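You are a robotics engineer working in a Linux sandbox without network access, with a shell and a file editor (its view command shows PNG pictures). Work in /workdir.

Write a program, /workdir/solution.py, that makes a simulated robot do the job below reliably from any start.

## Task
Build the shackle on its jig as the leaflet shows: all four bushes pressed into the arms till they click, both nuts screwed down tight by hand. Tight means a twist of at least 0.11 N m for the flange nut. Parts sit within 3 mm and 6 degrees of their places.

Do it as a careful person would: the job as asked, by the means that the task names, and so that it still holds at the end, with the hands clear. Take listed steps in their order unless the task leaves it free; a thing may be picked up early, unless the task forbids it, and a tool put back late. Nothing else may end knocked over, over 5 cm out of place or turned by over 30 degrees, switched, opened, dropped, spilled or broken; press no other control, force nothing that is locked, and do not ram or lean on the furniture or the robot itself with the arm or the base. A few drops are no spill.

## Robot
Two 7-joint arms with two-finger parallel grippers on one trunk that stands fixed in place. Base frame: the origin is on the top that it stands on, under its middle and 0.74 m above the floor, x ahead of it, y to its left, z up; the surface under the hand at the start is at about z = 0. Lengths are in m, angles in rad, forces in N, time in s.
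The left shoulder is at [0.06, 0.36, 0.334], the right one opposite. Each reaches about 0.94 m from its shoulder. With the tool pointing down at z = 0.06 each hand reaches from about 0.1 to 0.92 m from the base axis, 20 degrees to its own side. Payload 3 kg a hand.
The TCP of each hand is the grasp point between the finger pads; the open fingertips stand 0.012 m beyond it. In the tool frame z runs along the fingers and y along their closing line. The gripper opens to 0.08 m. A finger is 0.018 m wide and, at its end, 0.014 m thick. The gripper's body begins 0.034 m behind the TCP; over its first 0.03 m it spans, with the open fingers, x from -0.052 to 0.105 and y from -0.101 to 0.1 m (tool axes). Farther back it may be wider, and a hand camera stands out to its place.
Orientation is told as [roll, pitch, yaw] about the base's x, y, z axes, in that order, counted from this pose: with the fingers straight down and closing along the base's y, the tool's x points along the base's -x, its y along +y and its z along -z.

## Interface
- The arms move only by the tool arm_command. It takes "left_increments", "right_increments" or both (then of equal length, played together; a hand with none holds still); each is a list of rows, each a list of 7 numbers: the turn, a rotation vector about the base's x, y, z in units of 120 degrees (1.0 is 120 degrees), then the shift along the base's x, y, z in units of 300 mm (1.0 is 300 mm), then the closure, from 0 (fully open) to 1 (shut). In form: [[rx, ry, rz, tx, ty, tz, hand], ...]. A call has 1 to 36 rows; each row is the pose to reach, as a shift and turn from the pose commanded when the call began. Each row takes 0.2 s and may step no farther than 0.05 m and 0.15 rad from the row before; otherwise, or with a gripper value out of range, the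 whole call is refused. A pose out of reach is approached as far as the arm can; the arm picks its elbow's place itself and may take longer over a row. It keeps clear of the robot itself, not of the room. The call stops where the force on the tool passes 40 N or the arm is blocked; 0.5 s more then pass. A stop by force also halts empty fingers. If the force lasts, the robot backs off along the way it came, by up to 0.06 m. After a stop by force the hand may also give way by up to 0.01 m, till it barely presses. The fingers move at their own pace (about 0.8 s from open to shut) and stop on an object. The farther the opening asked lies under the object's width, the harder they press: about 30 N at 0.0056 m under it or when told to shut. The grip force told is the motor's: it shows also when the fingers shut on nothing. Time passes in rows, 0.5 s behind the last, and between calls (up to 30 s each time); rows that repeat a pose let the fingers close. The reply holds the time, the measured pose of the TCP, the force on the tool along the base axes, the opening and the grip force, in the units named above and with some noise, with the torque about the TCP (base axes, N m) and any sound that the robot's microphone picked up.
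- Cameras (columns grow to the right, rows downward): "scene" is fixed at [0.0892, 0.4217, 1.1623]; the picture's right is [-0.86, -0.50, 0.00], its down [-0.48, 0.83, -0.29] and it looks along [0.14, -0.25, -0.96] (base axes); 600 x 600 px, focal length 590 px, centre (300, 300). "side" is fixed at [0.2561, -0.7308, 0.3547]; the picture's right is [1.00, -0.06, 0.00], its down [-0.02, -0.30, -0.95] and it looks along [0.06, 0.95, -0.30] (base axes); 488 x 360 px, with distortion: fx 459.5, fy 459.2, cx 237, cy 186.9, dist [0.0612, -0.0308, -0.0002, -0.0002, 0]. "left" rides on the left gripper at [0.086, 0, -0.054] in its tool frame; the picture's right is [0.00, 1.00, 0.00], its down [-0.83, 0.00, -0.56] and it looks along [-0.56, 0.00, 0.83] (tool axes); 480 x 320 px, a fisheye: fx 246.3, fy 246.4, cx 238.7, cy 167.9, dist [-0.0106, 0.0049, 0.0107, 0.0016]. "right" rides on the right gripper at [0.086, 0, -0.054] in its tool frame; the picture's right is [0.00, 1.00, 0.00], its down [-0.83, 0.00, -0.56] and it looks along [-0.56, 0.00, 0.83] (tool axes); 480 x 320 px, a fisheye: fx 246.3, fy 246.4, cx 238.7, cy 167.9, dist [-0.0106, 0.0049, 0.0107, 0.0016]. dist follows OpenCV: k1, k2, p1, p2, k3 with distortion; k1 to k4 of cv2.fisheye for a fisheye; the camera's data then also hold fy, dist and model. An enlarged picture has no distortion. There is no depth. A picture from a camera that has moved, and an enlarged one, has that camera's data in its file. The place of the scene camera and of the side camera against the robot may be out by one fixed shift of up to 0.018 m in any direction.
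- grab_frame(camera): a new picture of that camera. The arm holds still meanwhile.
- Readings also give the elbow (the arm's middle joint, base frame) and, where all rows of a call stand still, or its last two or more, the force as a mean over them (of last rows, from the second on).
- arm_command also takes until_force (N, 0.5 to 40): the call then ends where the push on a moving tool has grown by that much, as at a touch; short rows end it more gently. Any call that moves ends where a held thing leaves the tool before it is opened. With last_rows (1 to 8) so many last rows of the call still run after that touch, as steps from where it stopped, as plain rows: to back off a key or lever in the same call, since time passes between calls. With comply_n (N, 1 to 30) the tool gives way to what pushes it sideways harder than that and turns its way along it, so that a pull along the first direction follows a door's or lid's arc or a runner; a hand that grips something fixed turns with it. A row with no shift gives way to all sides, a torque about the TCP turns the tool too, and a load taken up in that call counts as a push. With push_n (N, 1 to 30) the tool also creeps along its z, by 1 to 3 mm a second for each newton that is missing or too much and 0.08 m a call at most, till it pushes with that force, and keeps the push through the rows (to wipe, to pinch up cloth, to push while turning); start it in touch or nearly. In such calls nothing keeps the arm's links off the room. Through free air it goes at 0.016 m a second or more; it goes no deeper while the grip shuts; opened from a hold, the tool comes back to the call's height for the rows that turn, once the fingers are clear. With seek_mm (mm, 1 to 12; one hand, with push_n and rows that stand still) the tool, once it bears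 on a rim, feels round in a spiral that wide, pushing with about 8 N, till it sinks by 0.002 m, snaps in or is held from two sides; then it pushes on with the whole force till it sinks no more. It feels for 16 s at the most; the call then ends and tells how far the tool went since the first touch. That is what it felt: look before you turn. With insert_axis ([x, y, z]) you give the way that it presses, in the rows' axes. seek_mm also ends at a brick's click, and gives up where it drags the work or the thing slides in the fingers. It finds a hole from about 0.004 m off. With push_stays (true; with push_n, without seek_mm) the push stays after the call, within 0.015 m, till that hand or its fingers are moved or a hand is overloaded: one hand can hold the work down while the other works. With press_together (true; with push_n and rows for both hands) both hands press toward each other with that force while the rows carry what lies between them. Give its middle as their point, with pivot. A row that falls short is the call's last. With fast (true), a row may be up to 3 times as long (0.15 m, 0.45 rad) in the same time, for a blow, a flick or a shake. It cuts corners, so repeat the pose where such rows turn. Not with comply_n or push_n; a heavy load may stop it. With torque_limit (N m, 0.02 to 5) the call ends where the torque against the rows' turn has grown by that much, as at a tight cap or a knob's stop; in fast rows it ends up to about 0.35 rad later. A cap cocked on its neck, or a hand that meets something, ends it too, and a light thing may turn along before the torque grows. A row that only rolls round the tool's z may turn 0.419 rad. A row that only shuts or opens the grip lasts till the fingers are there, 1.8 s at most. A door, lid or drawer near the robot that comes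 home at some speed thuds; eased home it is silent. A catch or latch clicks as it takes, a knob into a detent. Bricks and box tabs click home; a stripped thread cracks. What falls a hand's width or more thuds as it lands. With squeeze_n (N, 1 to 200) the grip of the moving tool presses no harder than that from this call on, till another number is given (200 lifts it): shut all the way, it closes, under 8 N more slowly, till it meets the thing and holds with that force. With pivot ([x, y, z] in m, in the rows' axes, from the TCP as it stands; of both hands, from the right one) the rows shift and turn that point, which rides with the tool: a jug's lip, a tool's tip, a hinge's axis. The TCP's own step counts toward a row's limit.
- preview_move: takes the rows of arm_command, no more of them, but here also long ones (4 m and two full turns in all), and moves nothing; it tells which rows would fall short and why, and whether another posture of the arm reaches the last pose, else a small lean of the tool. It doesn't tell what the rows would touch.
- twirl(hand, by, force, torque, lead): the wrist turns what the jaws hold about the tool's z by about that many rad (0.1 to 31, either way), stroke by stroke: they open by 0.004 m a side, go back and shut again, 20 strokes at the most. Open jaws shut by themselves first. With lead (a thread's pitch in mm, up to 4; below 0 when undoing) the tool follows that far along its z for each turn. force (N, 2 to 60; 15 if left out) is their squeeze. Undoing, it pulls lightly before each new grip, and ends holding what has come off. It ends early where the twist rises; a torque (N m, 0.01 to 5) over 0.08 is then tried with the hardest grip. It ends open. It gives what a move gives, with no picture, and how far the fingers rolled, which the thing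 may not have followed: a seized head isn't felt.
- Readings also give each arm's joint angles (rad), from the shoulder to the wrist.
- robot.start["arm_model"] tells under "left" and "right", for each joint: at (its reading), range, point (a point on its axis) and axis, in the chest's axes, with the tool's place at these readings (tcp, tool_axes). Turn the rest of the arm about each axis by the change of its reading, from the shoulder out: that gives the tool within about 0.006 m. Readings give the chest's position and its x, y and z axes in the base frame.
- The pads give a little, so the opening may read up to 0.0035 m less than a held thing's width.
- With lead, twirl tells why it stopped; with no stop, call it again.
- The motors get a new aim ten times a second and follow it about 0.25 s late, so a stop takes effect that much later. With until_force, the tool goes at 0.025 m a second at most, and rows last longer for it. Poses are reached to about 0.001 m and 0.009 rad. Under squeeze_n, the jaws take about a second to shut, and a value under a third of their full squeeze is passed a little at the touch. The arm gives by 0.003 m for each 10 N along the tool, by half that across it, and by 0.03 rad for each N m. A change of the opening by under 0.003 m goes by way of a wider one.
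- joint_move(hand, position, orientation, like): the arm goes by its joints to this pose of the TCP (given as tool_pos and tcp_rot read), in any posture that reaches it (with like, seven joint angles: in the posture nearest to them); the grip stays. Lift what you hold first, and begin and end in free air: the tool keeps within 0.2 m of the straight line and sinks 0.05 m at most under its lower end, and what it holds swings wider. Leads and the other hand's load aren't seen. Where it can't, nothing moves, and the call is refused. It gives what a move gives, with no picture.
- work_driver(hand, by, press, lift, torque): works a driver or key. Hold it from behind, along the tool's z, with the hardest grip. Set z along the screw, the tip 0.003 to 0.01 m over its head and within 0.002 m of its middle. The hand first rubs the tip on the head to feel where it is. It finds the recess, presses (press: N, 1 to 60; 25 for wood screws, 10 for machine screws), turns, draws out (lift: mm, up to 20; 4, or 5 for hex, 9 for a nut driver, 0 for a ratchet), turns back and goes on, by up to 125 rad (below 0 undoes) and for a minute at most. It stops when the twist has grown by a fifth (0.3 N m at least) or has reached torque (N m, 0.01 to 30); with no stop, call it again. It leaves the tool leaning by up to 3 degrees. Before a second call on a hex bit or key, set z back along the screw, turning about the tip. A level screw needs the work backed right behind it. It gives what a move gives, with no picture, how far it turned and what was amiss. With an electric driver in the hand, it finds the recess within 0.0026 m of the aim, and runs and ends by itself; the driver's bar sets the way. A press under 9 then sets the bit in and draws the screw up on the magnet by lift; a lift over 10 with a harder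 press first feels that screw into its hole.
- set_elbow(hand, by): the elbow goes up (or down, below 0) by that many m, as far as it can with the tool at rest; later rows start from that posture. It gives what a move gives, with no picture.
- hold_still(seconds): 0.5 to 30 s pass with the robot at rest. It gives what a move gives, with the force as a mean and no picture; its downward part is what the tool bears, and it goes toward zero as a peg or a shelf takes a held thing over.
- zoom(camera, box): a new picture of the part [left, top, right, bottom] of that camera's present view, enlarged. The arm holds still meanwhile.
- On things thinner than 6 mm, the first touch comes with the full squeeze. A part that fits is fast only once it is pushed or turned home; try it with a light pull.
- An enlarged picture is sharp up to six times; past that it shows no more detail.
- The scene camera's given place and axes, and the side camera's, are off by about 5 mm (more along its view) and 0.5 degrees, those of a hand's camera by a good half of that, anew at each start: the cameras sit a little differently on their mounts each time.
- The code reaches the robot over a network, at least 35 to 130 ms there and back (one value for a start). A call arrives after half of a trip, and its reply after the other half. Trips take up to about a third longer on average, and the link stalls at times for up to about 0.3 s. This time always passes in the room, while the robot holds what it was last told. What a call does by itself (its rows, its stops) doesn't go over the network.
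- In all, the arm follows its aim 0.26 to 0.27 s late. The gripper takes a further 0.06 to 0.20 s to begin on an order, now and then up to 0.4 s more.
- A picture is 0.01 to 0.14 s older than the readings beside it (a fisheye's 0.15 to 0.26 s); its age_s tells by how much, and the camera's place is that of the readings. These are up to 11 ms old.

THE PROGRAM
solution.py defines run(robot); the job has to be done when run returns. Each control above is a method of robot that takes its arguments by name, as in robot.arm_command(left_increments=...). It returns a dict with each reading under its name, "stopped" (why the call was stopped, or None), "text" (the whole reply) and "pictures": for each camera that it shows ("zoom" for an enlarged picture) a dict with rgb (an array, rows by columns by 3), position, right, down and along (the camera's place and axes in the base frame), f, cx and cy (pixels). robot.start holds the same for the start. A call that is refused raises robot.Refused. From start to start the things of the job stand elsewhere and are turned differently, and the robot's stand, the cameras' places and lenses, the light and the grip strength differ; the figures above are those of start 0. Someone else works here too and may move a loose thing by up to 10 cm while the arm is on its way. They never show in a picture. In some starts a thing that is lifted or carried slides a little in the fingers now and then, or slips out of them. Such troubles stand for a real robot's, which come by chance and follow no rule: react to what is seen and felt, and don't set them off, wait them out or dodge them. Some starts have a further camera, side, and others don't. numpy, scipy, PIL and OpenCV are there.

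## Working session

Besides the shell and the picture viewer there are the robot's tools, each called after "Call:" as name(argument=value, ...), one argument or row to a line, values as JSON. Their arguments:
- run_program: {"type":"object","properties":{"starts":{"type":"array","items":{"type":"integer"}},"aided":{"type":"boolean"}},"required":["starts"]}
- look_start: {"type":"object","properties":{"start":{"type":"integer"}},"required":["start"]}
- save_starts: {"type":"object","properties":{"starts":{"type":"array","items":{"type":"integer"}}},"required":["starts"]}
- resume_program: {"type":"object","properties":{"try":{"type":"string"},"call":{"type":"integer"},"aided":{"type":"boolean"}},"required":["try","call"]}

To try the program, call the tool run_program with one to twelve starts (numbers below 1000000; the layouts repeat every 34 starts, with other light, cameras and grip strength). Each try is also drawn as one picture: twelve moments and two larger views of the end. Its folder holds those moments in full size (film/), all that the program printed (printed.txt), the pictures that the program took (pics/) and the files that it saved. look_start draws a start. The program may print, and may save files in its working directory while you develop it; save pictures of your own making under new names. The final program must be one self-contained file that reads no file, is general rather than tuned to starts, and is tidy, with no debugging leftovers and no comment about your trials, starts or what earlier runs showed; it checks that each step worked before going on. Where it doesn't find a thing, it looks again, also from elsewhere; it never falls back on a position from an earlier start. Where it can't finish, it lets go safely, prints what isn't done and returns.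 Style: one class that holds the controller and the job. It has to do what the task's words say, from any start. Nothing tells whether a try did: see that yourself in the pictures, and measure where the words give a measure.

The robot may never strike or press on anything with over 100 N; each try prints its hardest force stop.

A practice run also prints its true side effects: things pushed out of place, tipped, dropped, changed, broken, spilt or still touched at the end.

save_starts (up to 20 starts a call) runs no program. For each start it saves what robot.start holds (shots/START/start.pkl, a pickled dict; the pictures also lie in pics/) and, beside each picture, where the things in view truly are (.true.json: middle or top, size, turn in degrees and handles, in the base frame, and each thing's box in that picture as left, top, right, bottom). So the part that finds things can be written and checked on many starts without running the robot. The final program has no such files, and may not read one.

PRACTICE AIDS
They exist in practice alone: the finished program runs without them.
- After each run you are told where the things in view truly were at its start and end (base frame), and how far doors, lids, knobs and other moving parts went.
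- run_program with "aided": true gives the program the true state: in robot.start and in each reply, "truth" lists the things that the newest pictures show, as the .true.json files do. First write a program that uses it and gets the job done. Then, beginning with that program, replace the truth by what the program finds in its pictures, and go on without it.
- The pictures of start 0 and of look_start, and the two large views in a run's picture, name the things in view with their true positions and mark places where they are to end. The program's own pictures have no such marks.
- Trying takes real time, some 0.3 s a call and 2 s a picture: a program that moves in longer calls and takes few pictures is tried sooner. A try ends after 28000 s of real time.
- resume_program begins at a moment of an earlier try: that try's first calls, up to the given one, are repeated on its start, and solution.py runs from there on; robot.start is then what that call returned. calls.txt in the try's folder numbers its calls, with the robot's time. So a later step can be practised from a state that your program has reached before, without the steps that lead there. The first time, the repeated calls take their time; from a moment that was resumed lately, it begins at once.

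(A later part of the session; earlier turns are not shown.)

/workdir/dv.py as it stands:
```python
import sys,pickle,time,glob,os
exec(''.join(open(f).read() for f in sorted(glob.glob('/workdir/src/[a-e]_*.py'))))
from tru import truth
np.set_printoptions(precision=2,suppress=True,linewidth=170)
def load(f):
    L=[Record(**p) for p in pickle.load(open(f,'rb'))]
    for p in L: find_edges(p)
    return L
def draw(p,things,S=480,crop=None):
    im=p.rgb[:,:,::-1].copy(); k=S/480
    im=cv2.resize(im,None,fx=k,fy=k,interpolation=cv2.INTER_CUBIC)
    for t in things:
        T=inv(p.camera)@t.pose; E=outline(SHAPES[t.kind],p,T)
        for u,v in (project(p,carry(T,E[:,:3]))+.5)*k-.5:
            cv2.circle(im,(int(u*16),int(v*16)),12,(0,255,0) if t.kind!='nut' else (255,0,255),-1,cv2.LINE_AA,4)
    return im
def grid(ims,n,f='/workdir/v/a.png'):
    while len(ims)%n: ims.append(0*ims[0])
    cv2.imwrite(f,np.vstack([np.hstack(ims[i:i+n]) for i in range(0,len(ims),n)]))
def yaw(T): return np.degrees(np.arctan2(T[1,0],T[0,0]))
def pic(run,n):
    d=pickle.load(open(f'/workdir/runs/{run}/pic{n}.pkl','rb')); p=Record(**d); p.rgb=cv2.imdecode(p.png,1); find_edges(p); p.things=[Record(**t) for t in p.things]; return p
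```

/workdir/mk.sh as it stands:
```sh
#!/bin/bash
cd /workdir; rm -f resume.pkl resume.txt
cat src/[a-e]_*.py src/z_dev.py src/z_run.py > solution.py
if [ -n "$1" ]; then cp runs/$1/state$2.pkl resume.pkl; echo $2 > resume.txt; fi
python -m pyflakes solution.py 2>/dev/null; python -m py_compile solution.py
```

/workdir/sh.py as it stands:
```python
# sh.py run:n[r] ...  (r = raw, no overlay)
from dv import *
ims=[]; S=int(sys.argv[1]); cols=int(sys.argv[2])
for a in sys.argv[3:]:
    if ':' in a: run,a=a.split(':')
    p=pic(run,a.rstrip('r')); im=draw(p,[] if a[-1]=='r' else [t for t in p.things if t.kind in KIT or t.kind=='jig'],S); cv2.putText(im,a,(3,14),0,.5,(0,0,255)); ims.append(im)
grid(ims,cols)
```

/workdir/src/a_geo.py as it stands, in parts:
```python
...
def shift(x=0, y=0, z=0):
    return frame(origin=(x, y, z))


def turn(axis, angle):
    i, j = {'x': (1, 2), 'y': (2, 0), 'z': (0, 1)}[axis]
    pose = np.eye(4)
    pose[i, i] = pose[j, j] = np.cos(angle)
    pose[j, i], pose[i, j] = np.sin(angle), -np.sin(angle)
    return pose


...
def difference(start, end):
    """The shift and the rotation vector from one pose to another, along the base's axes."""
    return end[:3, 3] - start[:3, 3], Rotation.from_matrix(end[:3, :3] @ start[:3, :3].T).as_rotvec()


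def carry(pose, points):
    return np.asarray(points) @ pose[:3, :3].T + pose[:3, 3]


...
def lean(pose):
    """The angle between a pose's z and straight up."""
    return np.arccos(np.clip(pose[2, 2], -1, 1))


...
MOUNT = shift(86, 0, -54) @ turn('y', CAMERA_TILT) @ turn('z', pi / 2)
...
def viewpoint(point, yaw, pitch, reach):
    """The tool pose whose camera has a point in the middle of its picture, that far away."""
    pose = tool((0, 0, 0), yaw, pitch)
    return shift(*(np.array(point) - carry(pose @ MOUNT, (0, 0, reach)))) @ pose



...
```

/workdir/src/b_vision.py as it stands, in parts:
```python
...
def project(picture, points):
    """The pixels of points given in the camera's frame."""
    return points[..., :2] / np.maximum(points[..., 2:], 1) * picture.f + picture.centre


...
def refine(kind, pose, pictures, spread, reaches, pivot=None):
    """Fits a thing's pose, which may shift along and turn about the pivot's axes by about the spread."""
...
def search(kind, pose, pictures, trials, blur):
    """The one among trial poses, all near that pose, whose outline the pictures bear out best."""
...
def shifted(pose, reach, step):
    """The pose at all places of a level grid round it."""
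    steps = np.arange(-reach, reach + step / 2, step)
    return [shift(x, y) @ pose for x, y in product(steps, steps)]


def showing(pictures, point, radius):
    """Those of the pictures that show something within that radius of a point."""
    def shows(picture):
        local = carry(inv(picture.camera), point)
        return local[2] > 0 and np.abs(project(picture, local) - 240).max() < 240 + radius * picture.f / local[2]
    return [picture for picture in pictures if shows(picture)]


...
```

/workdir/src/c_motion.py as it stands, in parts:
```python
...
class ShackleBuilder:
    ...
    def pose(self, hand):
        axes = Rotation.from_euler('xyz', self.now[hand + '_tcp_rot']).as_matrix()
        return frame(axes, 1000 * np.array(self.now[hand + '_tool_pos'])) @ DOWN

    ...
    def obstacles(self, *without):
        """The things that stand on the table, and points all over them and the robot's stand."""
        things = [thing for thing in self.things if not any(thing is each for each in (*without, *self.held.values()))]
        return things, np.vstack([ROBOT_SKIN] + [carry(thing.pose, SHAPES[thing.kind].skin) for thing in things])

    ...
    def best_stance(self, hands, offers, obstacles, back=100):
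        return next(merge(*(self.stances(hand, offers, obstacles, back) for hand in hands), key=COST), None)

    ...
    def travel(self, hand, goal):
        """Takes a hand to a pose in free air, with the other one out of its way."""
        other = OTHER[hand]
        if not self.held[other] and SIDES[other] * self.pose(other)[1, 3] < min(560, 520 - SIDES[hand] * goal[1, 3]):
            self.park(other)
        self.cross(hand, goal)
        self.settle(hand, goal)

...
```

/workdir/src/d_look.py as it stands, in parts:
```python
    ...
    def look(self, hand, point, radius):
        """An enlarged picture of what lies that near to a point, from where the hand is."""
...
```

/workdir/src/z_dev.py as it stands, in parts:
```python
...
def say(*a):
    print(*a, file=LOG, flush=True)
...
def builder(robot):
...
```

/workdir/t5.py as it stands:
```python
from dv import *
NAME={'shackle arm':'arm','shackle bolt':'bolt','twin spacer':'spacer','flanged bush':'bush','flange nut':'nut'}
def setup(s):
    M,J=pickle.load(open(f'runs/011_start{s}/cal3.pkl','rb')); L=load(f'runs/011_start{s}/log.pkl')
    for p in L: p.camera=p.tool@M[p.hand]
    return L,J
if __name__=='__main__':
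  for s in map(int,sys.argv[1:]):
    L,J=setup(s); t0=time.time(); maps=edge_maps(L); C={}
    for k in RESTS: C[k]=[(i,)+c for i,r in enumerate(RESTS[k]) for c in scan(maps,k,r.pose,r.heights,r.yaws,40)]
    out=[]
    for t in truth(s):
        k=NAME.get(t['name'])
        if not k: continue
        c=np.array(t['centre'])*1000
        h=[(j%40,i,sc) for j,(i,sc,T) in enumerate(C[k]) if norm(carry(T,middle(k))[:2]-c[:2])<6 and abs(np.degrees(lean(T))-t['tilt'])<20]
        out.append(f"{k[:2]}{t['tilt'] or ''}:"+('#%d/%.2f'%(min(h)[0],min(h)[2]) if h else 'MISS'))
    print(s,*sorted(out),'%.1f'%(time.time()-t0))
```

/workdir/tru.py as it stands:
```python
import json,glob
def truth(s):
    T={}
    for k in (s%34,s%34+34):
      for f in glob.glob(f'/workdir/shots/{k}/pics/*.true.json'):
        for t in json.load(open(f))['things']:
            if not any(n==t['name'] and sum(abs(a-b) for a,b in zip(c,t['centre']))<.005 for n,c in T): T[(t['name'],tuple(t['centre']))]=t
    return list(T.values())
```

Call:
resume_program(
  try="012_start8",
  call=90,
)

```text
start 8: the program ran to its end; ended at 185 s after 40 calls; force stops 0; side effects: sh bolt1 is still touched; picture: runs/019_start8/film.png
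truly, at the start (base frame, m): shackle arm middle [0.352, 0.507, 0.027], turned -80.0 degrees; shackle arm middle [0.442, -0.03, 0.027], turned -87.0 degrees; shackle bolt middle [0.192, 0.238, 0.046], turned -108.0 degrees; shackle bolt middle [0.156, 0.123, 0.046], turned -14.0 degrees; twin spacer middle [0.397, 0.172, 0.011], turned 87.0 degrees; flanged bush middle [0.202, 0.582, 0.022], turned -59.0 degrees; flanged bush middle [0.187, 0.504, 0.022], turned -89.0 degrees; flanged bush middle [0.171, -0.057, 0.01], turned -107.0 degrees; flanged bush middle [0.308, -0.146, 0.022], turned 60.0 degrees; flange nut middle [0.38, 0.317, 0.007], turned 49.0 degrees; flange nut middle [0.221, 0.036, 0.007], turned -19.0 degrees; leaflet middle [0.625, 0.235, 0.133], turned -87.0 degrees; bolt kit board middle [0.281, 0.494, 0.01], turned -80.0 degrees; spacer kit board middle [0.37, -0.033, 0.01], turned -87.0 degrees
truly, at the end (base frame, m): shackle arm middle [0.352, 0.507, 0.027], turned -80.0 degrees; shackle arm middle [0.442, -0.03, 0.027], turned -87.0 degrees; shackle bolt middle [0.192, 0.238, 0.046], turned -108.0 degrees; shackle bolt middle [0.301, 0.142, 0.066], turned 23.0 degrees; twin spacer middle [0.397, 0.172, 0.011], turned 87.0 degrees; flanged bush middle [0.202, 0.582, 0.022], turned -59.0 degrees; flanged bush middle [0.187, 0.504, 0.022], turned -89.0 degrees; flanged bush middle [0.171, -0.057, 0.01], turned -107.0 degrees; flanged bush middle [0.308, -0.146, 0.022], turned 60.0 degrees; flange nut middle [0.38, 0.317, 0.007], turned 49.0 degrees; flange nut middle [0.221, 0.036, 0.007], turned -19.0 degrees; spacer kit board middle [0.37, -0.033, 0.01], turned -87.0 degrees; leaflet middle [0.625, 0.235, 0.133], turned -87.0 degrees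; bolt kit board middle [0.281, 0.494, 0.01], turned -80.0 degrees
185.0 8
```

```bash
cd /workdir && cat runs/019_start8/log.txt; cut -c1-260 runs/019_start8/texts.txt | tail -32
```

```text
#90 t117 c0.8 plan_pick right w12 tilt0 rel0 cost1.01
#95 t131 c0.1 inspect bolt [156.42 122.6    0.  ] lean0.0 yaw9.6 d[ 0.61 -0.65  0.  ] clear0.48
#95 t131 c0.8 plan_pick right w12 tilt0 rel0 cost0.17
#98 t135 c0.1 inspect bolt [156.83 122.53   0.  ] lean0.0 yaw9.6 d[ 0.39 -0.08  0.  ] clear0.51
#98 t135 c1.0 plan_pick right w12 tilt0 rel0 cost0.17
#100 t140 c0.0 close_on bolt 11.6
checkpoint 101
#104 t144 c0.3 check_grip [-1.1  -0.96 -0.04] [ 0.3 -0.  16. ] clear0.46
peck 0 0 -1.6 [0.73 0.59] [ 2.   1.2 -0.2]
peck 0 0 -1.9 [0.67 0.84] [0.8 0.1 0.5]
peck 0.559448971443598 0.7049942186647351 -1.8 [0.48 1.2 ] [ 0.8 -0.9  0.4]
peck -0.8669889300660417 -0.24151644901111838 -1.8 [0.42 0.68] [2.4 0.5 0.3]
peck 0.8433685852731632 -0.3142123953225642 -1.7 [0.22 0.45] [0.4 0.2 0.7]
peck -0.4976101059498503 0.7499227843295461 -1.8 [0.22 0.76] [-0.2 -0.9  0.5]
peck -0.03821852070086923 -0.8991881586605982 -1.7 [0.59 0.62] [0.  0.8 1.5]
peck -0.40896377044755683 1.7529257355807513 -1.2 [0.04 0.95] [ 1.2 -1.4  0.5]
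peck -0.6994852553625731 -1.6585295829530313 0.3 [-1.26 -1.46] [ 1.2 -0.2  0.5]
peck 1.5407546882535994 0.9306315009844411 -1.6 [1.15 0.94] [-0.3  0.9  0.2]
peck -1.793508198557499 0.1527361833588727 -1.4 [0.47 0.78] [0.8 0.3 0.2]
peck 1.3612025361140296 -1.1777638369710346 0.2 [ 2.08 -1.71] [-0.4  0.1  0.8]
#130 t185 c0.9 put_on None F[-0.4  0.1  0.8]
Traceback (most recent call last):
  File "solution.py", line 1297, in run
    h=b.put_on(st.hand,st)
  File "solution.py", line 1249, in new
    out = old(self, *a, **k)
  File "solution.py", line 1179, in put_on
    raise RuntimeError(f'the {part.kind} does not go on')
RuntimeError: the bolt does not go on

97 hold_still {'seconds': 0.5} 134.7 right [156.7 123.1 105.1] [0.0, -0.7, 0.1] 0.0219 
99 arm_command {'right_increments': 9, 'until_force': 6} 138.3 right [159.8 122.9  64.8] [-0.9, 0.3, -0.2] 0.0219 
100 arm_command {'right_increments': 2} 139.5 right [159.4 122.5  64.9] [-0.6, 1.3, 0.3] 0.0116 
101 arm_command {'right_increments': 4} 140.9 right [159.8 122.2 110.3] [-0.7, -0.1, -0.5] 0.0115 
102 arm_command {'right_increments': 7} 143.2 right [302.7 143.7 113. ] [-0.4, 0.2, -2.0] 0.0115 
103 hold_still {'seconds': 0.5} 144.2 right [302.7 143.8 113. ] [-0.2, -0.1, -0.8] 0.0115 
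105 arm_command {'right_increments': 3} 145.8 right [301.5 146.2  96.8] [-0.8, 0.3, -0.9] 0.0115 
106 arm_command {'right_increments': 2} 146.8 right [301.7 146.3  87.7] [-0.8, -0.1, -1.2] 0.0115 
107 arm_command {'right_increments': 1} 147.6 right [300.8 145.6  86.2] [0.7, 0.8, -1.6] 0.0115 
108 arm_command {'right_increments': 10, 'until_force': 7} 150.1 right [301.5 146.1  83. ] [2.0, 1.2, -0.2] 0.0115 stopped in row 10 (right hand): the force on the tool changed by as much as was asked; the commanded pose now lies on the row's line, as far alon
109 arm_command {'right_increments': 2} 151.1 right [300.3 145.5  85.7] [0.3, 0.2, -1.2] 0.0115 
110 arm_command {'right_increments': 9, 'until_force': 7} 153.1 right [301.3 146.4  82.7] [0.8, 0.1, 0.5] 0.0115 stopped in row 7 (right hand): the force on the tool changed by as much as was asked; the commanded pose now lies on the row's line, as far along a
111 arm_command {'right_increments': 2} 154.1 right [301.6 146.2  86.9] [0.1, 0.0, -1.4] 0.0115 
112 arm_command {'right_increments': 10, 'until_force': 7} 156.4 right [301.7 147.   82.8] [0.8, -0.9, 0.4] 0.0116 stopped in row 9 (right hand): the force on the tool changed by as much as was asked; the commanded pose now lies on the row's line, as far along
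113 arm_command {'right_increments': 2} 157.4 right [299.4 146.4  86.8] [-0.3, -0.2, -0.6] 0.0116 
114 arm_command {'right_increments': 10, 'until_force': 7} 160.0 right [301.1 146.1  82.8] [2.4, 0.5, 0.3] 0.0116 stopped in row 10 (right hand): the force on the tool changed by as much as was asked; the commanded pose now lies on the row's line, as far along
115 arm_command {'right_increments': 2} 161.0 right [301.3 145.   86.5] [-0.4, -0.5, -0.6] 0.0116 
116 arm_command {'right_increments': 10, 'until_force': 7} 163.1 right [301.4 146.2  82.9] [0.4, 0.2, 0.7] 0.0115 stopped in row 8 (right hand): the force on the tool changed by as much as was asked; the commanded pose now lies on the row's line, as far along 
117 arm_command {'right_increments': 2} 164.1 right [300.5 147.5  86.8] [0.5, -0.8, -1.3] 0.0115 
118 arm_command {'right_increments': 10, 'until_force': 7} 166.3 right [301.3 146.6  82.8] [-0.2, -0.9, 0.5] 0.0116 stopped in row 8 (right hand): the force on the tool changed by as much as was asked; the commanded pose now lies on the row's line, as far alon
119 arm_command {'right_increments': 2} 167.3 right [301.7 145.7  86.3] [-1.2, 0.2, -1.5] 0.0116 
120 arm_command {'right_increments': 9, 'until_force': 7} 169.5 right [301.5 146.   82.9] [0.0, 0.8, 1.5] 0.0115 stopped in row 8 (right hand): the force on the tool changed by as much as was asked; the commanded pose now lies on the row's line, as far along a
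121 arm_command {'right_increments': 2} 170.5 right [300.4 147.9  86.1] [0.1, -0.9, -1.1] 0.0115 
122 arm_command {'right_increments': 9, 'until_force': 7} 172.5 right [301.4 146.8  83.4] [1.2, -1.4, 0.5] 0.0115 stopped in row 7 (right hand): the force on the tool changed by as much as was asked; the commanded pose now lies on the row's line, as far along 
123 arm_command {'right_increments': 2} 173.5 right [300.1 143.9  86. ] [-0.5, 0.7, -0.7] 0.0115 
124 arm_command {'right_increments': 9, 'until_force': 7} 175.5 right [300.1 144.2  84.9] [1.2, -0.2, 0.5] 0.0116 stopped in row 7 (right hand): the force on the tool changed by as much as was asked; the commanded pose now lies on the row's line, as far along 
125 arm_command {'right_increments': 2} 176.5 right [301.  147.1  85.8] [0.9, 0.5, -1.1] 0.0115 
126 arm_command {'right_increments': 9, 'until_force': 7} 178.6 right [302.7 146.6  83. ] [-0.3, 0.9, 0.2] 0.0115 stopped in row 8 (right hand): the force on the tool changed by as much as was asked; the commanded pose now lies on the row's line, as far along 
127 arm_command {'right_increments': 2} 179.5 right [300.9 146.4  86.8] [0.5, -0.1, -1.0] 0.0115 
128 arm_command {'right_increments': 10, 'until_force': 7} 182.2 right [301.7 146.3  83.2] [0.8, 0.3, 0.2] 0.0115 stopped in row 10 (right hand): the force on the tool changed by as much as was asked; the commanded pose now lies on the row's line, as far along
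129 arm_command {'right_increments': 2} 183.2 right [303.2 143.6  85.7] [-1.0, -0.3, -1.8] 0.0115 
130 arm_command {'right_increments': 9, 'until_force': 7} 185.0 right [303.4 143.9  84.8] [-0.4, 0.1, 0.8] 0.0115 stopped in row 6 (right hand): the force on the tool changed by as much as was asked; the commanded pose now lies on the row's line, as far along 
```

```bash
cd /workdir && python sh.py 720 2 019_start8:104r 104; cat runs/015_start8/log.txt | head -20; ls runs/015_start8
```

```text
#90 t117 c1.4 plan_pick right w12 tilt0 rel0 cost1.01
#95 t132 c0.1 inspect bolt [156.27 122.54  -0.  ] lean0.0 yaw9.8 d[ 0.46 -0.71 -0.  ] clear0.48
#95 t132 c0.9 plan_pick right w12 tilt0 rel0 cost0.17
#98 t136 c0.0 inspect bolt [156.55 122.55   0.01] lean0.1 yaw9.8 d[ 0.29 -0.01  0.01] clear0.53
#98 t136 c0.6 plan_pick right w12 tilt0 rel0 cost0.16
#101 t141 c0.0 close_on bolt 11.4
checkpoint 102
#105 t146 c0.2 check_grip [-0.37 -0.78 -0.11] [ 0.3  0.  20. ] clear0.47
peck 0 0 -6.6 [-0.03  0.05] [ 0.6 -0.3 -0.4]
down [-0.01  0.16  0.71] [ 0.8 -0.1  0.6]
#111 t153 c0.3 put_on 0.7115775301304001 F[ 0.8 -0.1  0.6]
checkpoint 113
#113 t156 c1.2 plan_pick right w12 tilt0 rel0 cost1.01
#116 t162 c0.0 inspect bolt [192.04 237.32  -0.01] lean0.0 yaw23.5 d[ 0.1  -1.12 -0.01] clear0.47
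#116 t162 c0.8 plan_pick right w12 tilt0 rel0 cost0.16
#119 t166 c0.0 inspect bolt [192.59 237.32  -0.  ] lean0.1 yaw23.6 d[ 0.54 -0.03  0.01] clear0.50
#119 t166 c0.8 plan_pick right w12 tilt0 rel0 cost0.17
Traceback (most recent call last):
  File "solution.py", line 1293, in run
    st=b.fetch(kind,seat); part=b.held[st.hand]; checkpoint(b)
calls.txt
film
film.png
log.txt
pic105.pkl
pic116.pkl
pic119.pkl
pic95.pkl
pic98.pkl
pics
printed.txt
solution.py
state102.pkl
state113.pkl
texts.txt
```

View /workdir/v/a.png

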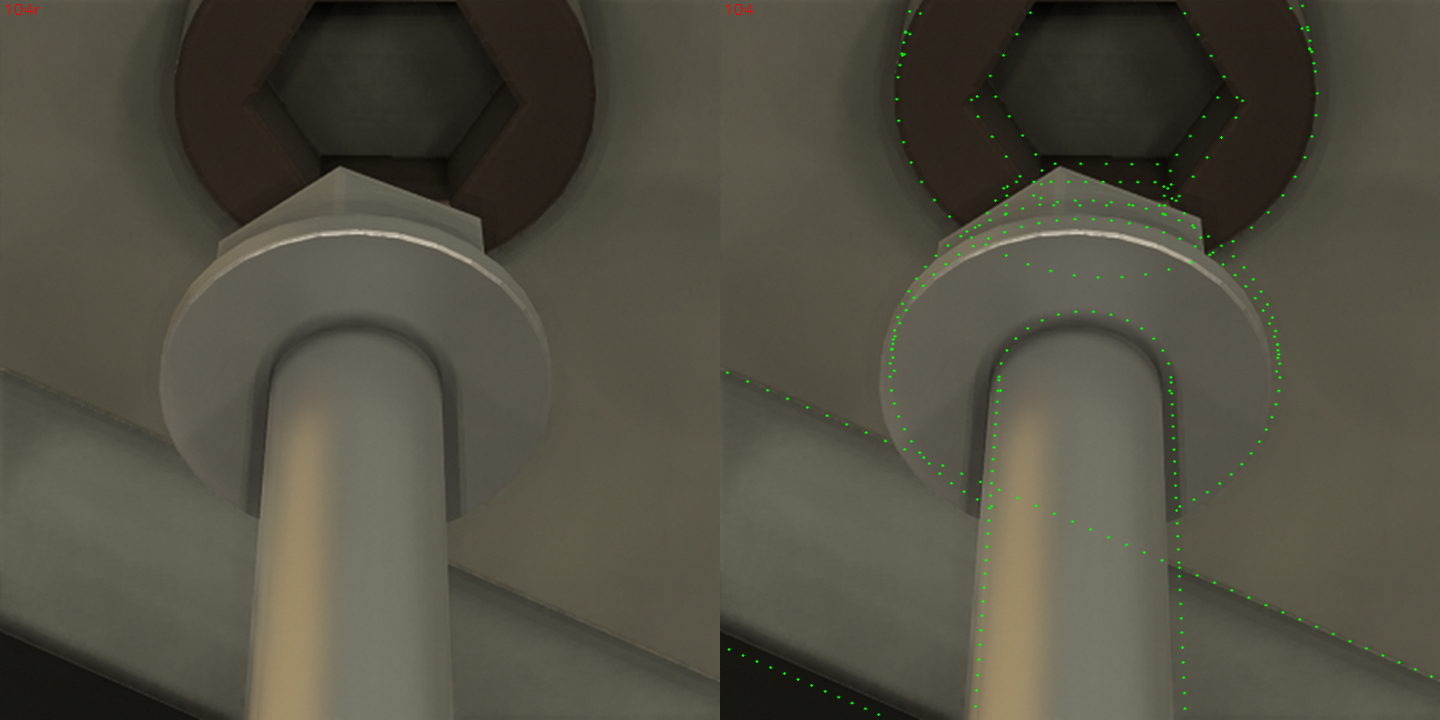

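```bash
cd /workdir && cat > g1.py <<'EOF'
from dv import *
ims=[]
for run,n,st in (('019_start8',104,101),('015_start8',105,102)):
    p=pic(run,n); S=pickle.load(open(f'runs/{run}/state{st}.pkl','rb'))
    part=S['held']['right']; pose=p.tool; seen=pose@inv(part.grasp); s0=seen
    pictures=[p]
    seen = search('bolt', seen, pictures, [shift(*x * pose[:3, 0]) @ seen for x in np.arange(-3, 3.1, 0.25)], 0.3)
    for a in range(10,32,2):
        f=refine('bolt', seen@turn('z',radians(-a)), pictures, (1, 0.5, 0.5, 0.004, 0.02, 0.004), (1.5, 1, 0.7, 0.5, 0.4), pose)
        print(a, round(f.clear,3), *difference(s0,f.pose), np.degrees(difference(s0,f.pose)[1]))
        if a in (16,24): ims.append(draw(p,[f],1200)[200:700,200:1000])
grid(ims,2)
EOF
python g1.py
```

```text
10 0.481 [ 1.29 -0.06  0.23] [-0.   -0.   -0.17] [ -0.07  -0.01 -10.  ]
12 0.48 [ 1.24 -0.1   0.25] [-0.    0.   -0.21] [ -0.13   0.08 -11.99]
14 0.492 [ 1.27 -0.07  0.24] [-0.    0.   -0.24] [ -0.08   0.02 -14.  ]
16 0.485 [ 1.25 -0.09  0.23] [-0.    0.   -0.28] [ -0.12   0.07 -16.  ]
18 0.485 [ 1.21 -0.11  0.26] [-0.    0.   -0.31] [ -0.15   0.11 -18.  ]
20 0.49 [ 1.26 -0.08  0.25] [-0.    0.   -0.35] [ -0.1    0.07 -20.  ]
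22 0.494 [1.35 0.   0.19] [ 0.   -0.   -0.38] [  0.04  -0.05 -22.  ]
24 0.503 [ 1.31 -0.03  0.23] [ 0.   -0.   -0.42] [  0.    -0.01 -24.  ]
26 0.495 [ 1.32 -0.05  0.22] [-0.   -0.   -0.45] [ -0.03  -0.01 -26.  ]
28 0.488 [ 1.32 -0.06  0.23] [-0.   -0.   -0.49] [ -0.03  -0.02 -28.  ]
30 0.473 [ 1.33 -0.04  0.22] [-0.   -0.   -0.52] [ -0.    -0.02 -30.  ]
10 0.478 [ 0.59 -0.48  0.25] [-0.    0.   -0.17] [ -0.16   0.06 -10.  ]
12 0.481 [ 0.58 -0.49  0.24] [-0.    0.   -0.21] [ -0.18   0.09 -11.99]
14 0.491 [ 0.56 -0.5   0.24] [-0.    0.   -0.24] [ -0.21   0.12 -14.  ]
16 0.484 [ 0.54 -0.51  0.25] [-0.    0.   -0.28] [ -0.25   0.15 -15.99]
18 0.485 [ 0.58 -0.49  0.25] [-0.    0.   -0.31] [ -0.22   0.12 -18.  ]
20 0.49 [ 0.59 -0.47  0.25] [-0.    0.   -0.35] [ -0.2    0.11 -20.  ]
22 0.497 [ 0.67 -0.42  0.2 ] [-0.    0.   -0.38] [ -0.12   0.02 -22.  ]
24 0.508 [ 0.64 -0.44  0.23] [-0.    0.   -0.42] [ -0.15   0.05 -24.  ]
26 0.499 [ 0.62 -0.47  0.22] [-0.    0.   -0.45] [ -0.22   0.09 -26.  ]
28 0.489 [ 0.63 -0.47  0.23] [-0.    0.   -0.49] [ -0.22   0.09 -28.  ]
30 0.475 [ 0.66 -0.44  0.23] [-0.    0.   -0.52] [ -0.17   0.05 -30.  ]
```

View /workdir/v/a.png

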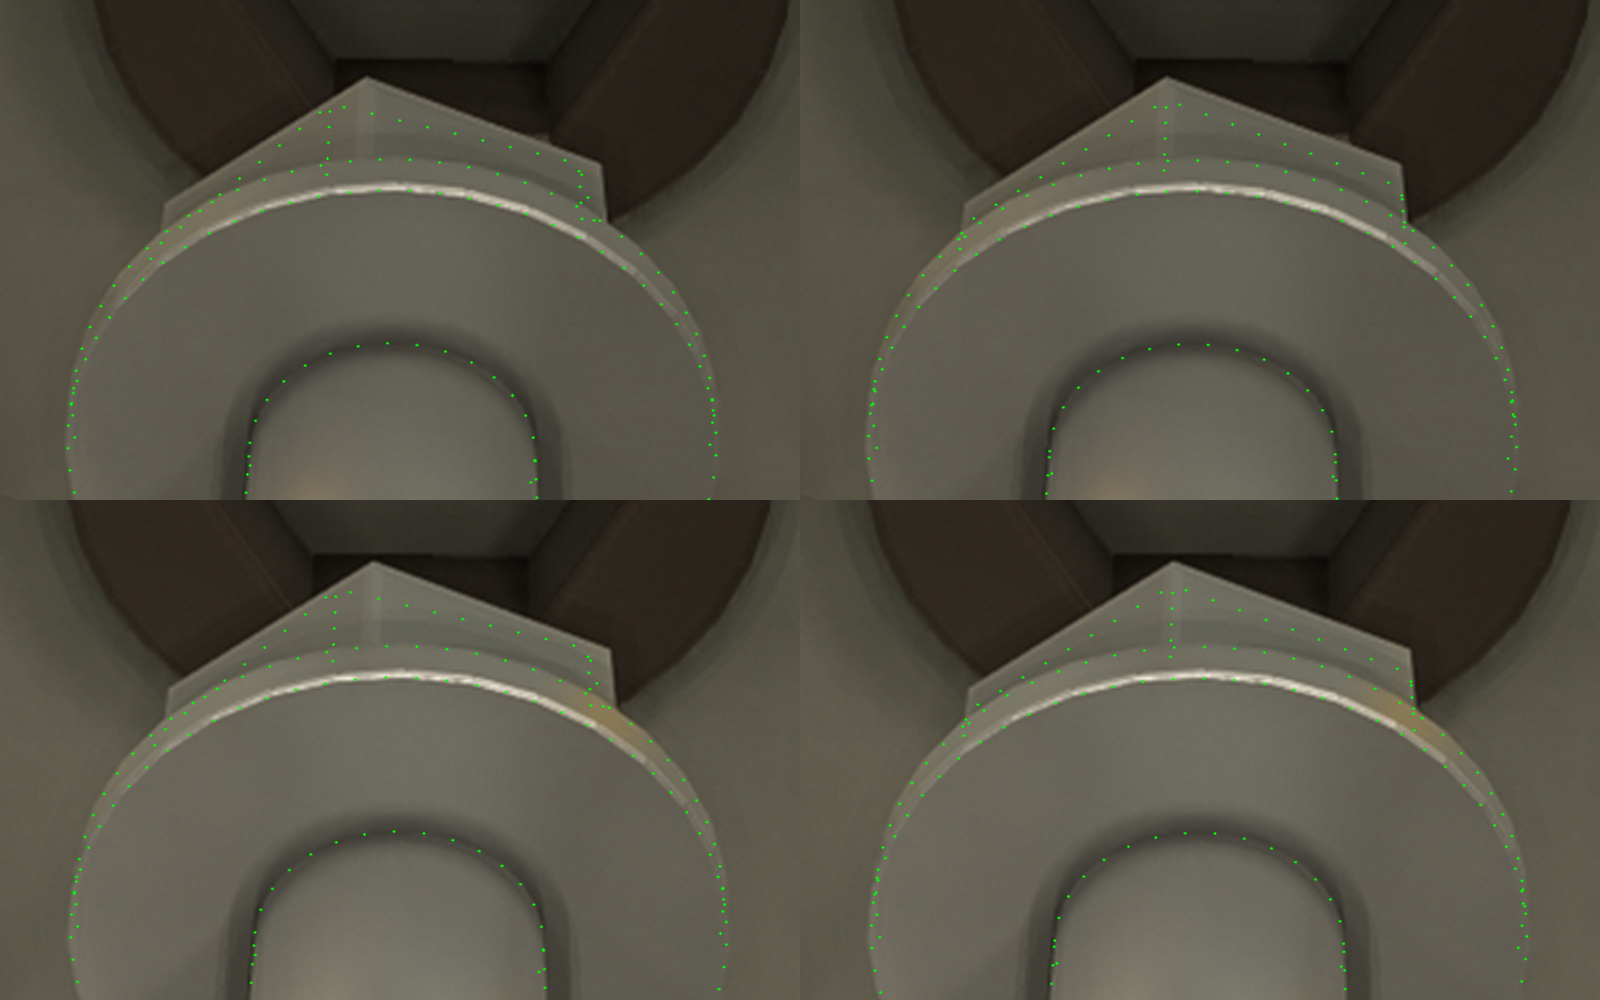

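```bash
cd /workdir && cat t6.py; cat > g2.py <<'EOF'
from t6 import *
ims=[]
for s in (6,7,23):
    L,J=setup(s); T=pickle.load(open(f'runs/011_start{s}/things.pkl','rb'))
    for t in T:
        if t.kind=='bolt' and lean(t.pose)>1:
            c=carry(t.pose,(0,0,30))
            V=sorted(showing(L,c,-20),key=lambda p:norm(p.camera[:2,3]-c[:2]))
            p=V[0]; u,v=project(p,carry(inv(p.camera),c)); print(s,p.f,norm(p.camera[:3,3]-c),t.pose[:3,3],np.degrees(lean(t.pose)))
            im=np.pad(draw(p,[t],2880),((400,400),(400,400),(0,0))); ims.append(im[int(v*6)+100:int(v*6)+700,int(u*6)+100:int(u*6)+700])
grid(ims,3)
EOF
python g2.py
```

```text
from t5 import *
class R: pass
r=R(); r.start=pickle.load(open('shots/8/start.pkl','rb'))
def judge(s,t):
    for u in truth(s):
        c=np.array(u['centre'])*1000; d=norm(carry(t.pose,middle(t.kind))-c)
        if d<14 and u['name'] in NAME:
            dt=abs(np.degrees(lean(t.pose))-u['tilt'])
            return ('T' if NAME[u['name']]==t.kind and d<6 and dt<12 else 'w'),d,dt
    return 'F',0,0
if __name__=='__main__':
  for s in map(int,sys.argv[1:]):
    L,J=setup(s); b=ShackleBuilder(r); t0=time.time(); b.find_fixtures(L); t1=time.time(); log=[]
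    F=find_parts(L,b.things,KIT,log); t2=time.time()
    nm=lambda t:f"{t.kind[:2]}{np.degrees(lean(t.pose)).round() and int(np.degrees(lean(t.pose))) or ''}"
    print(s,len(F),'%.0f+%.0fs'%(t1-t0,t2-t1),*[f"{nm(t)}{judge(s,t)[0]}{t.clear:.2f}".replace('0.','.') for t in F],'| rej',*[f"{nm(t)}{judge(s,t)[0]}{t.clear:.2f}".replace('0.','.') for t,ok in sorted(log,key=lambda e:-e[0].clear) if not ok and (judge(s,t)[0]!='T' or not any(norm(f.pose[:3,3]-t.pose[:3,3])<10 for f in F))][:5], 'err %.1f'%max(judge(s,t)[1] for t in F))
6 542.6 471.077816144388 [346.94 273.75  15.83] 95.0821914172807
7 542.9 475.85648629545665 [359.55 498.62  16.26] 95.23082038174259
23 515.6 498.97143486270136 [220.36 -97.37  14.35] 94.29400227888478
```

View /workdir/v/a.png

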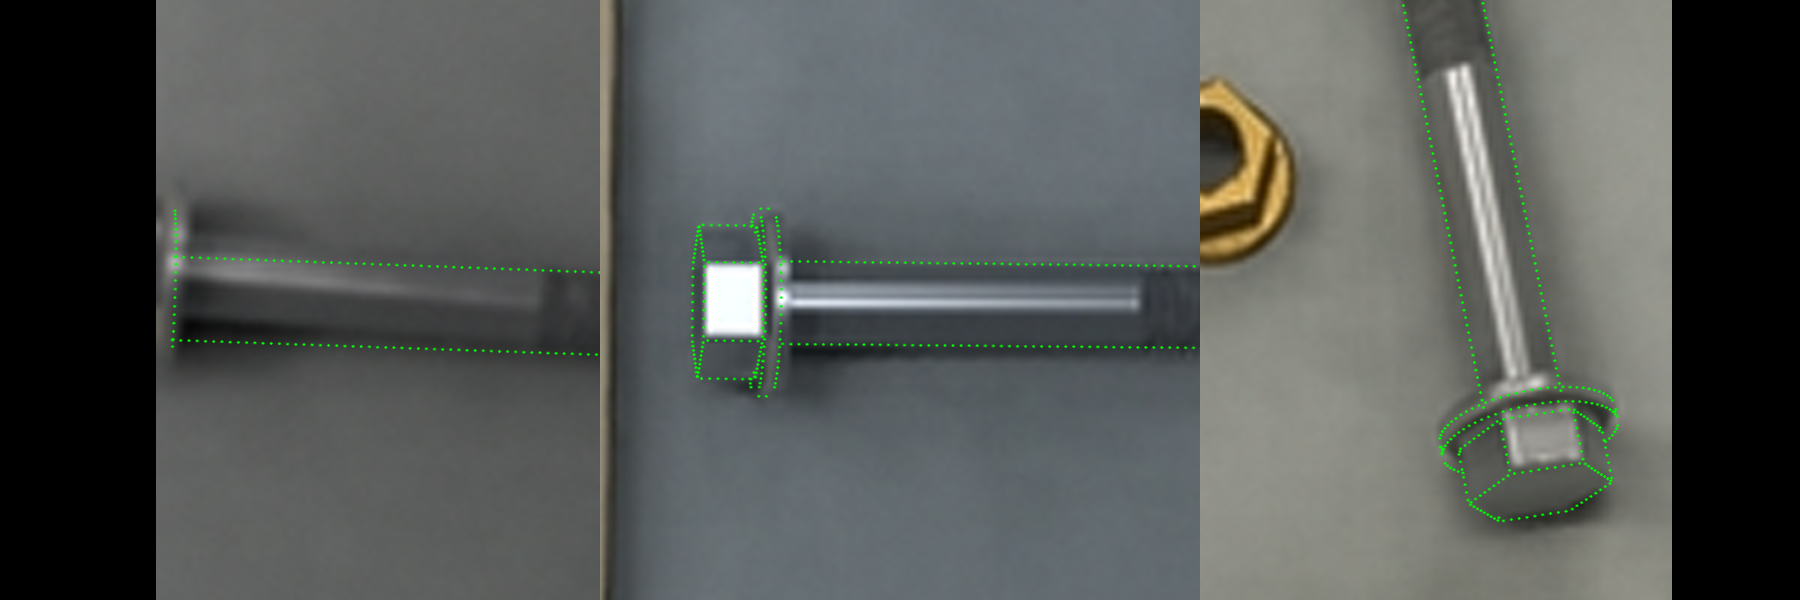

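```bash
cd /workdir && cat > src/z_run.py <<'EOF'
def run(robot):
    b, resumed = builder(robot); b.now=robot.start
    for spot,r in (((192,238,8),25),((380,317,7),22),((171,-57,10),22),((397,116,11),25)):
        c=np.array(spot)
        offers=[Record(pose=viewpoint(c,radians(y),p,d),opening=80,cost=(p+1)*4+d/200) for y in range(0,360,30) for p in (-.9,-.75,-.6,-.45) for d in (150,190,230)]
        o=b.best_stance(['right'],offers,b.obstacles(),0)
        try:
            b.travel(o.hand,o.pose); b.look(o.hand,c,r); say(COUNT[0],np.degrees(lean(o.pose@MOUNT)))
        except RuntimeError as e: say(e)
EOF
./mk.sh 012_start8 90
```

```text
(no output)
```

Call:
resume_program(
  try="012_start8",
  call=90,
)

```text
start 8: the program ran to its end; ended at 156 s after 14 calls; force stops 0; side effects: none; picture: runs/020_start8/film.png
truly, at the start (base frame, m): shackle arm middle [0.352, 0.507, 0.027], turned -80.0 degrees; shackle arm middle [0.442, -0.03, 0.027], turned -87.0 degrees; shackle bolt middle [0.192, 0.238, 0.046], turned -108.0 degrees; shackle bolt middle [0.156, 0.123, 0.046], turned -14.0 degrees; twin spacer middle [0.397, 0.172, 0.011], turned 87.0 degrees; flanged bush middle [0.202, 0.582, 0.022], turned -59.0 degrees; flanged bush middle [0.187, 0.504, 0.022], turned -89.0 degrees; flanged bush middle [0.171, -0.057, 0.01], turned -107.0 degrees; flanged bush middle [0.308, -0.146, 0.022], turned 60.0 degrees; flange nut middle [0.38, 0.317, 0.007], turned 49.0 degrees; flange nut middle [0.221, 0.036, 0.007], turned -19.0 degrees; leaflet middle [0.625, 0.235, 0.133], turned -87.0 degrees; bolt kit board middle [0.281, 0.494, 0.01], turned -80.0 degrees; spacer kit board middle [0.37, -0.033, 0.01], turned -87.0 degrees
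truly, at the end (base frame, m): shackle arm middle [0.352, 0.507, 0.027], turned -80.0 degrees; shackle arm middle [0.442, -0.03, 0.027], turned -87.0 degrees; shackle bolt middle [0.192, 0.238, 0.046], turned -108.0 degrees; shackle bolt middle [0.156, 0.123, 0.046], turned -14.0 degrees; twin spacer middle [0.397, 0.172, 0.011], turned 87.0 degrees; flanged bush middle [0.202, 0.582, 0.022], turned -59.0 degrees; flanged bush middle [0.187, 0.504, 0.022], turned -89.0 degrees; flanged bush middle [0.171, -0.057, 0.01], turned -107.0 degrees; flanged bush middle [0.308, -0.146, 0.022], turned 60.0 degrees; flange nut middle [0.38, 0.317, 0.007], turned 49.0 degrees; flange nut middle [0.221, 0.036, 0.007], turned -19.0 degrees; spacer kit board middle [0.37, -0.033, 0.01], turned -87.0 degrees; leaflet middle [0.625, 0.235, 0.133], turned -87.0 degrees; bolt kit board middle [0.281, 0.494, 0.01], turned -80.0 degrees
```

```bash
cd /workdir && cat runs/020_start8/log.txt; cat > g3.py <<'EOF'
from dv import *
ims=[]
for f,k in zip(sorted(glob.glob('runs/020_start8/pic*.pkl'),key=lambda f:int(f.split('pic')[1][:-4])),('bolt','nut','bush','spacer')):
    p=pic('020_start8',f.split('pic')[1][:-4])
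    t=min((t for t in p.things if t.kind==k),key=lambda t:norm(project(p,carry(inv(p.camera),t.pose[:3,3]))-240))
    T=search(k,t.pose,[p],shifted(t.pose,4,.4),.4)
    if k in('bolt','nut'): T=search(k,T,[p],[T@turn('z',a) for a in radians(range(-30,30))],.3)
    r=refine(k,T,[p],(1,1,.1,.002,.002,.05),(1.5,1,.7,.5,.4)); print(k,r.pose[:3,3],yaw(r.pose),r.clear)
    ims.append(draw(p,[r],760))
grid(ims,2)
EOF
python g3.py
```

```text
the right hand was held up on its way
98 102.82258499587812
101 102.82258499587812
104 102.82258499587812
bolt [187.92 234.43   0.  ] -6.617633777794673 0.0
nut [216.85  32.53  -0.  ] 10.444225120642033 0.0
bush [ 307.09 -148.51   11.97] 0.04361796148217906 0.34204758613053643
```

View /workdir/v/a.png

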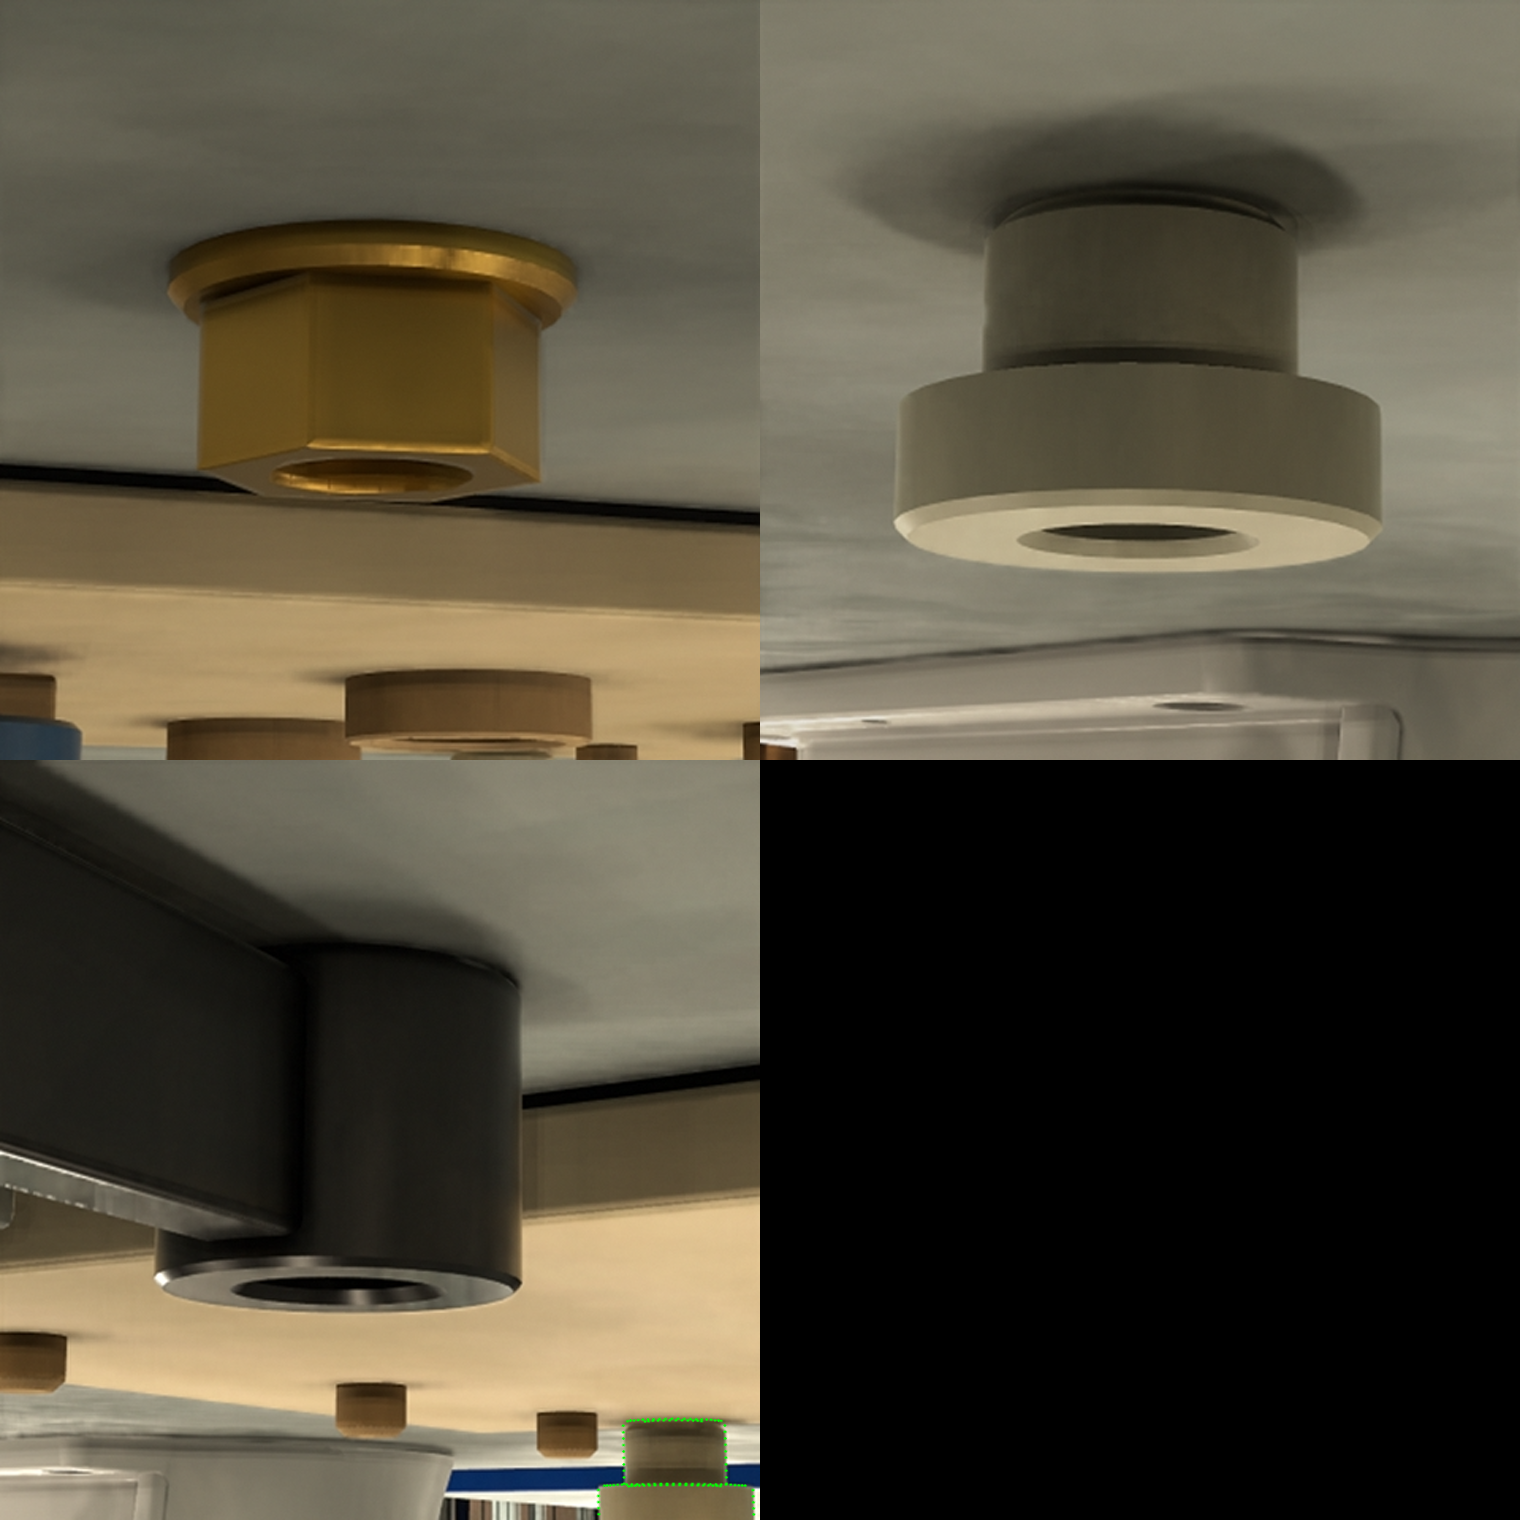

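```bash
cd /workdir && cut -c1-330 runs/020_start8/texts.txt | head -5; sed -i "s/('bolt','nut','bush','spacer')/('nut','bush','spacer')/; s/grid(ims,2)/grid(ims,3)/; s/760/620/" g3.py; sed -i "s/key=lambda t:norm(project(p,carry(inv(p.camera),t.pose\[:3,3\]))-240))/key=lambda t:norm(t.pose[:3,3]-carry(p.camera,(0,0,150))))/" g3.py; python g3.py
```

```text
91 arm_command {'left_increments': 18} 121.1 left [257.8 660.6 381.9] [-1.0, 0.6, -0.1] 0.0798 
92 arm_command {'right_increments': 28} 127.5 right [400.5  96.7 154.1] [-0.5, 0.4, -0.1] 0.08 
93 arm_command {'right_increments': 8} 129.1 right [298.1 174.2  87.1] [0.6, 0.1, 0.7] 0.08 right hand out of reach, approached as far as the arm can: row 5 (row 5: joint 1, 2 at its end (1 is at the shoulder); short by 0.04 m and 0.087 rad)
94 arm_command {'right_increments': 35} 135.0 right [301.8 196.1 355.6] [-0.3, 0.1, 0.1] 0.08 right hand out of reach, approached as far as the arm can: row 25 (row 25: joint 1 at its end (1 is at the shoulder); short by 0.024 m and 0.035 rad)
95 arm_command {'right_increments': 20} 137.2 right [306.8 243.7 454.6] [0.2, -0.4, -1.6] 0.08 right hand out of reach, approached as far as the arm can: row 5 (row 5: joint 1 at its end (1 is at the shoulder); short by 0.023 m and 0.017 rad)
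nut [380.93 316.85   0.  ] 48.89408753008292 0.5691718965485335
bush [168.48 -60.09   0.03] -0.0614819158276774 0.42551549743764316
spacer [398.21 175.29   0.38] 87.06736553144722 0.28585431616431406
```

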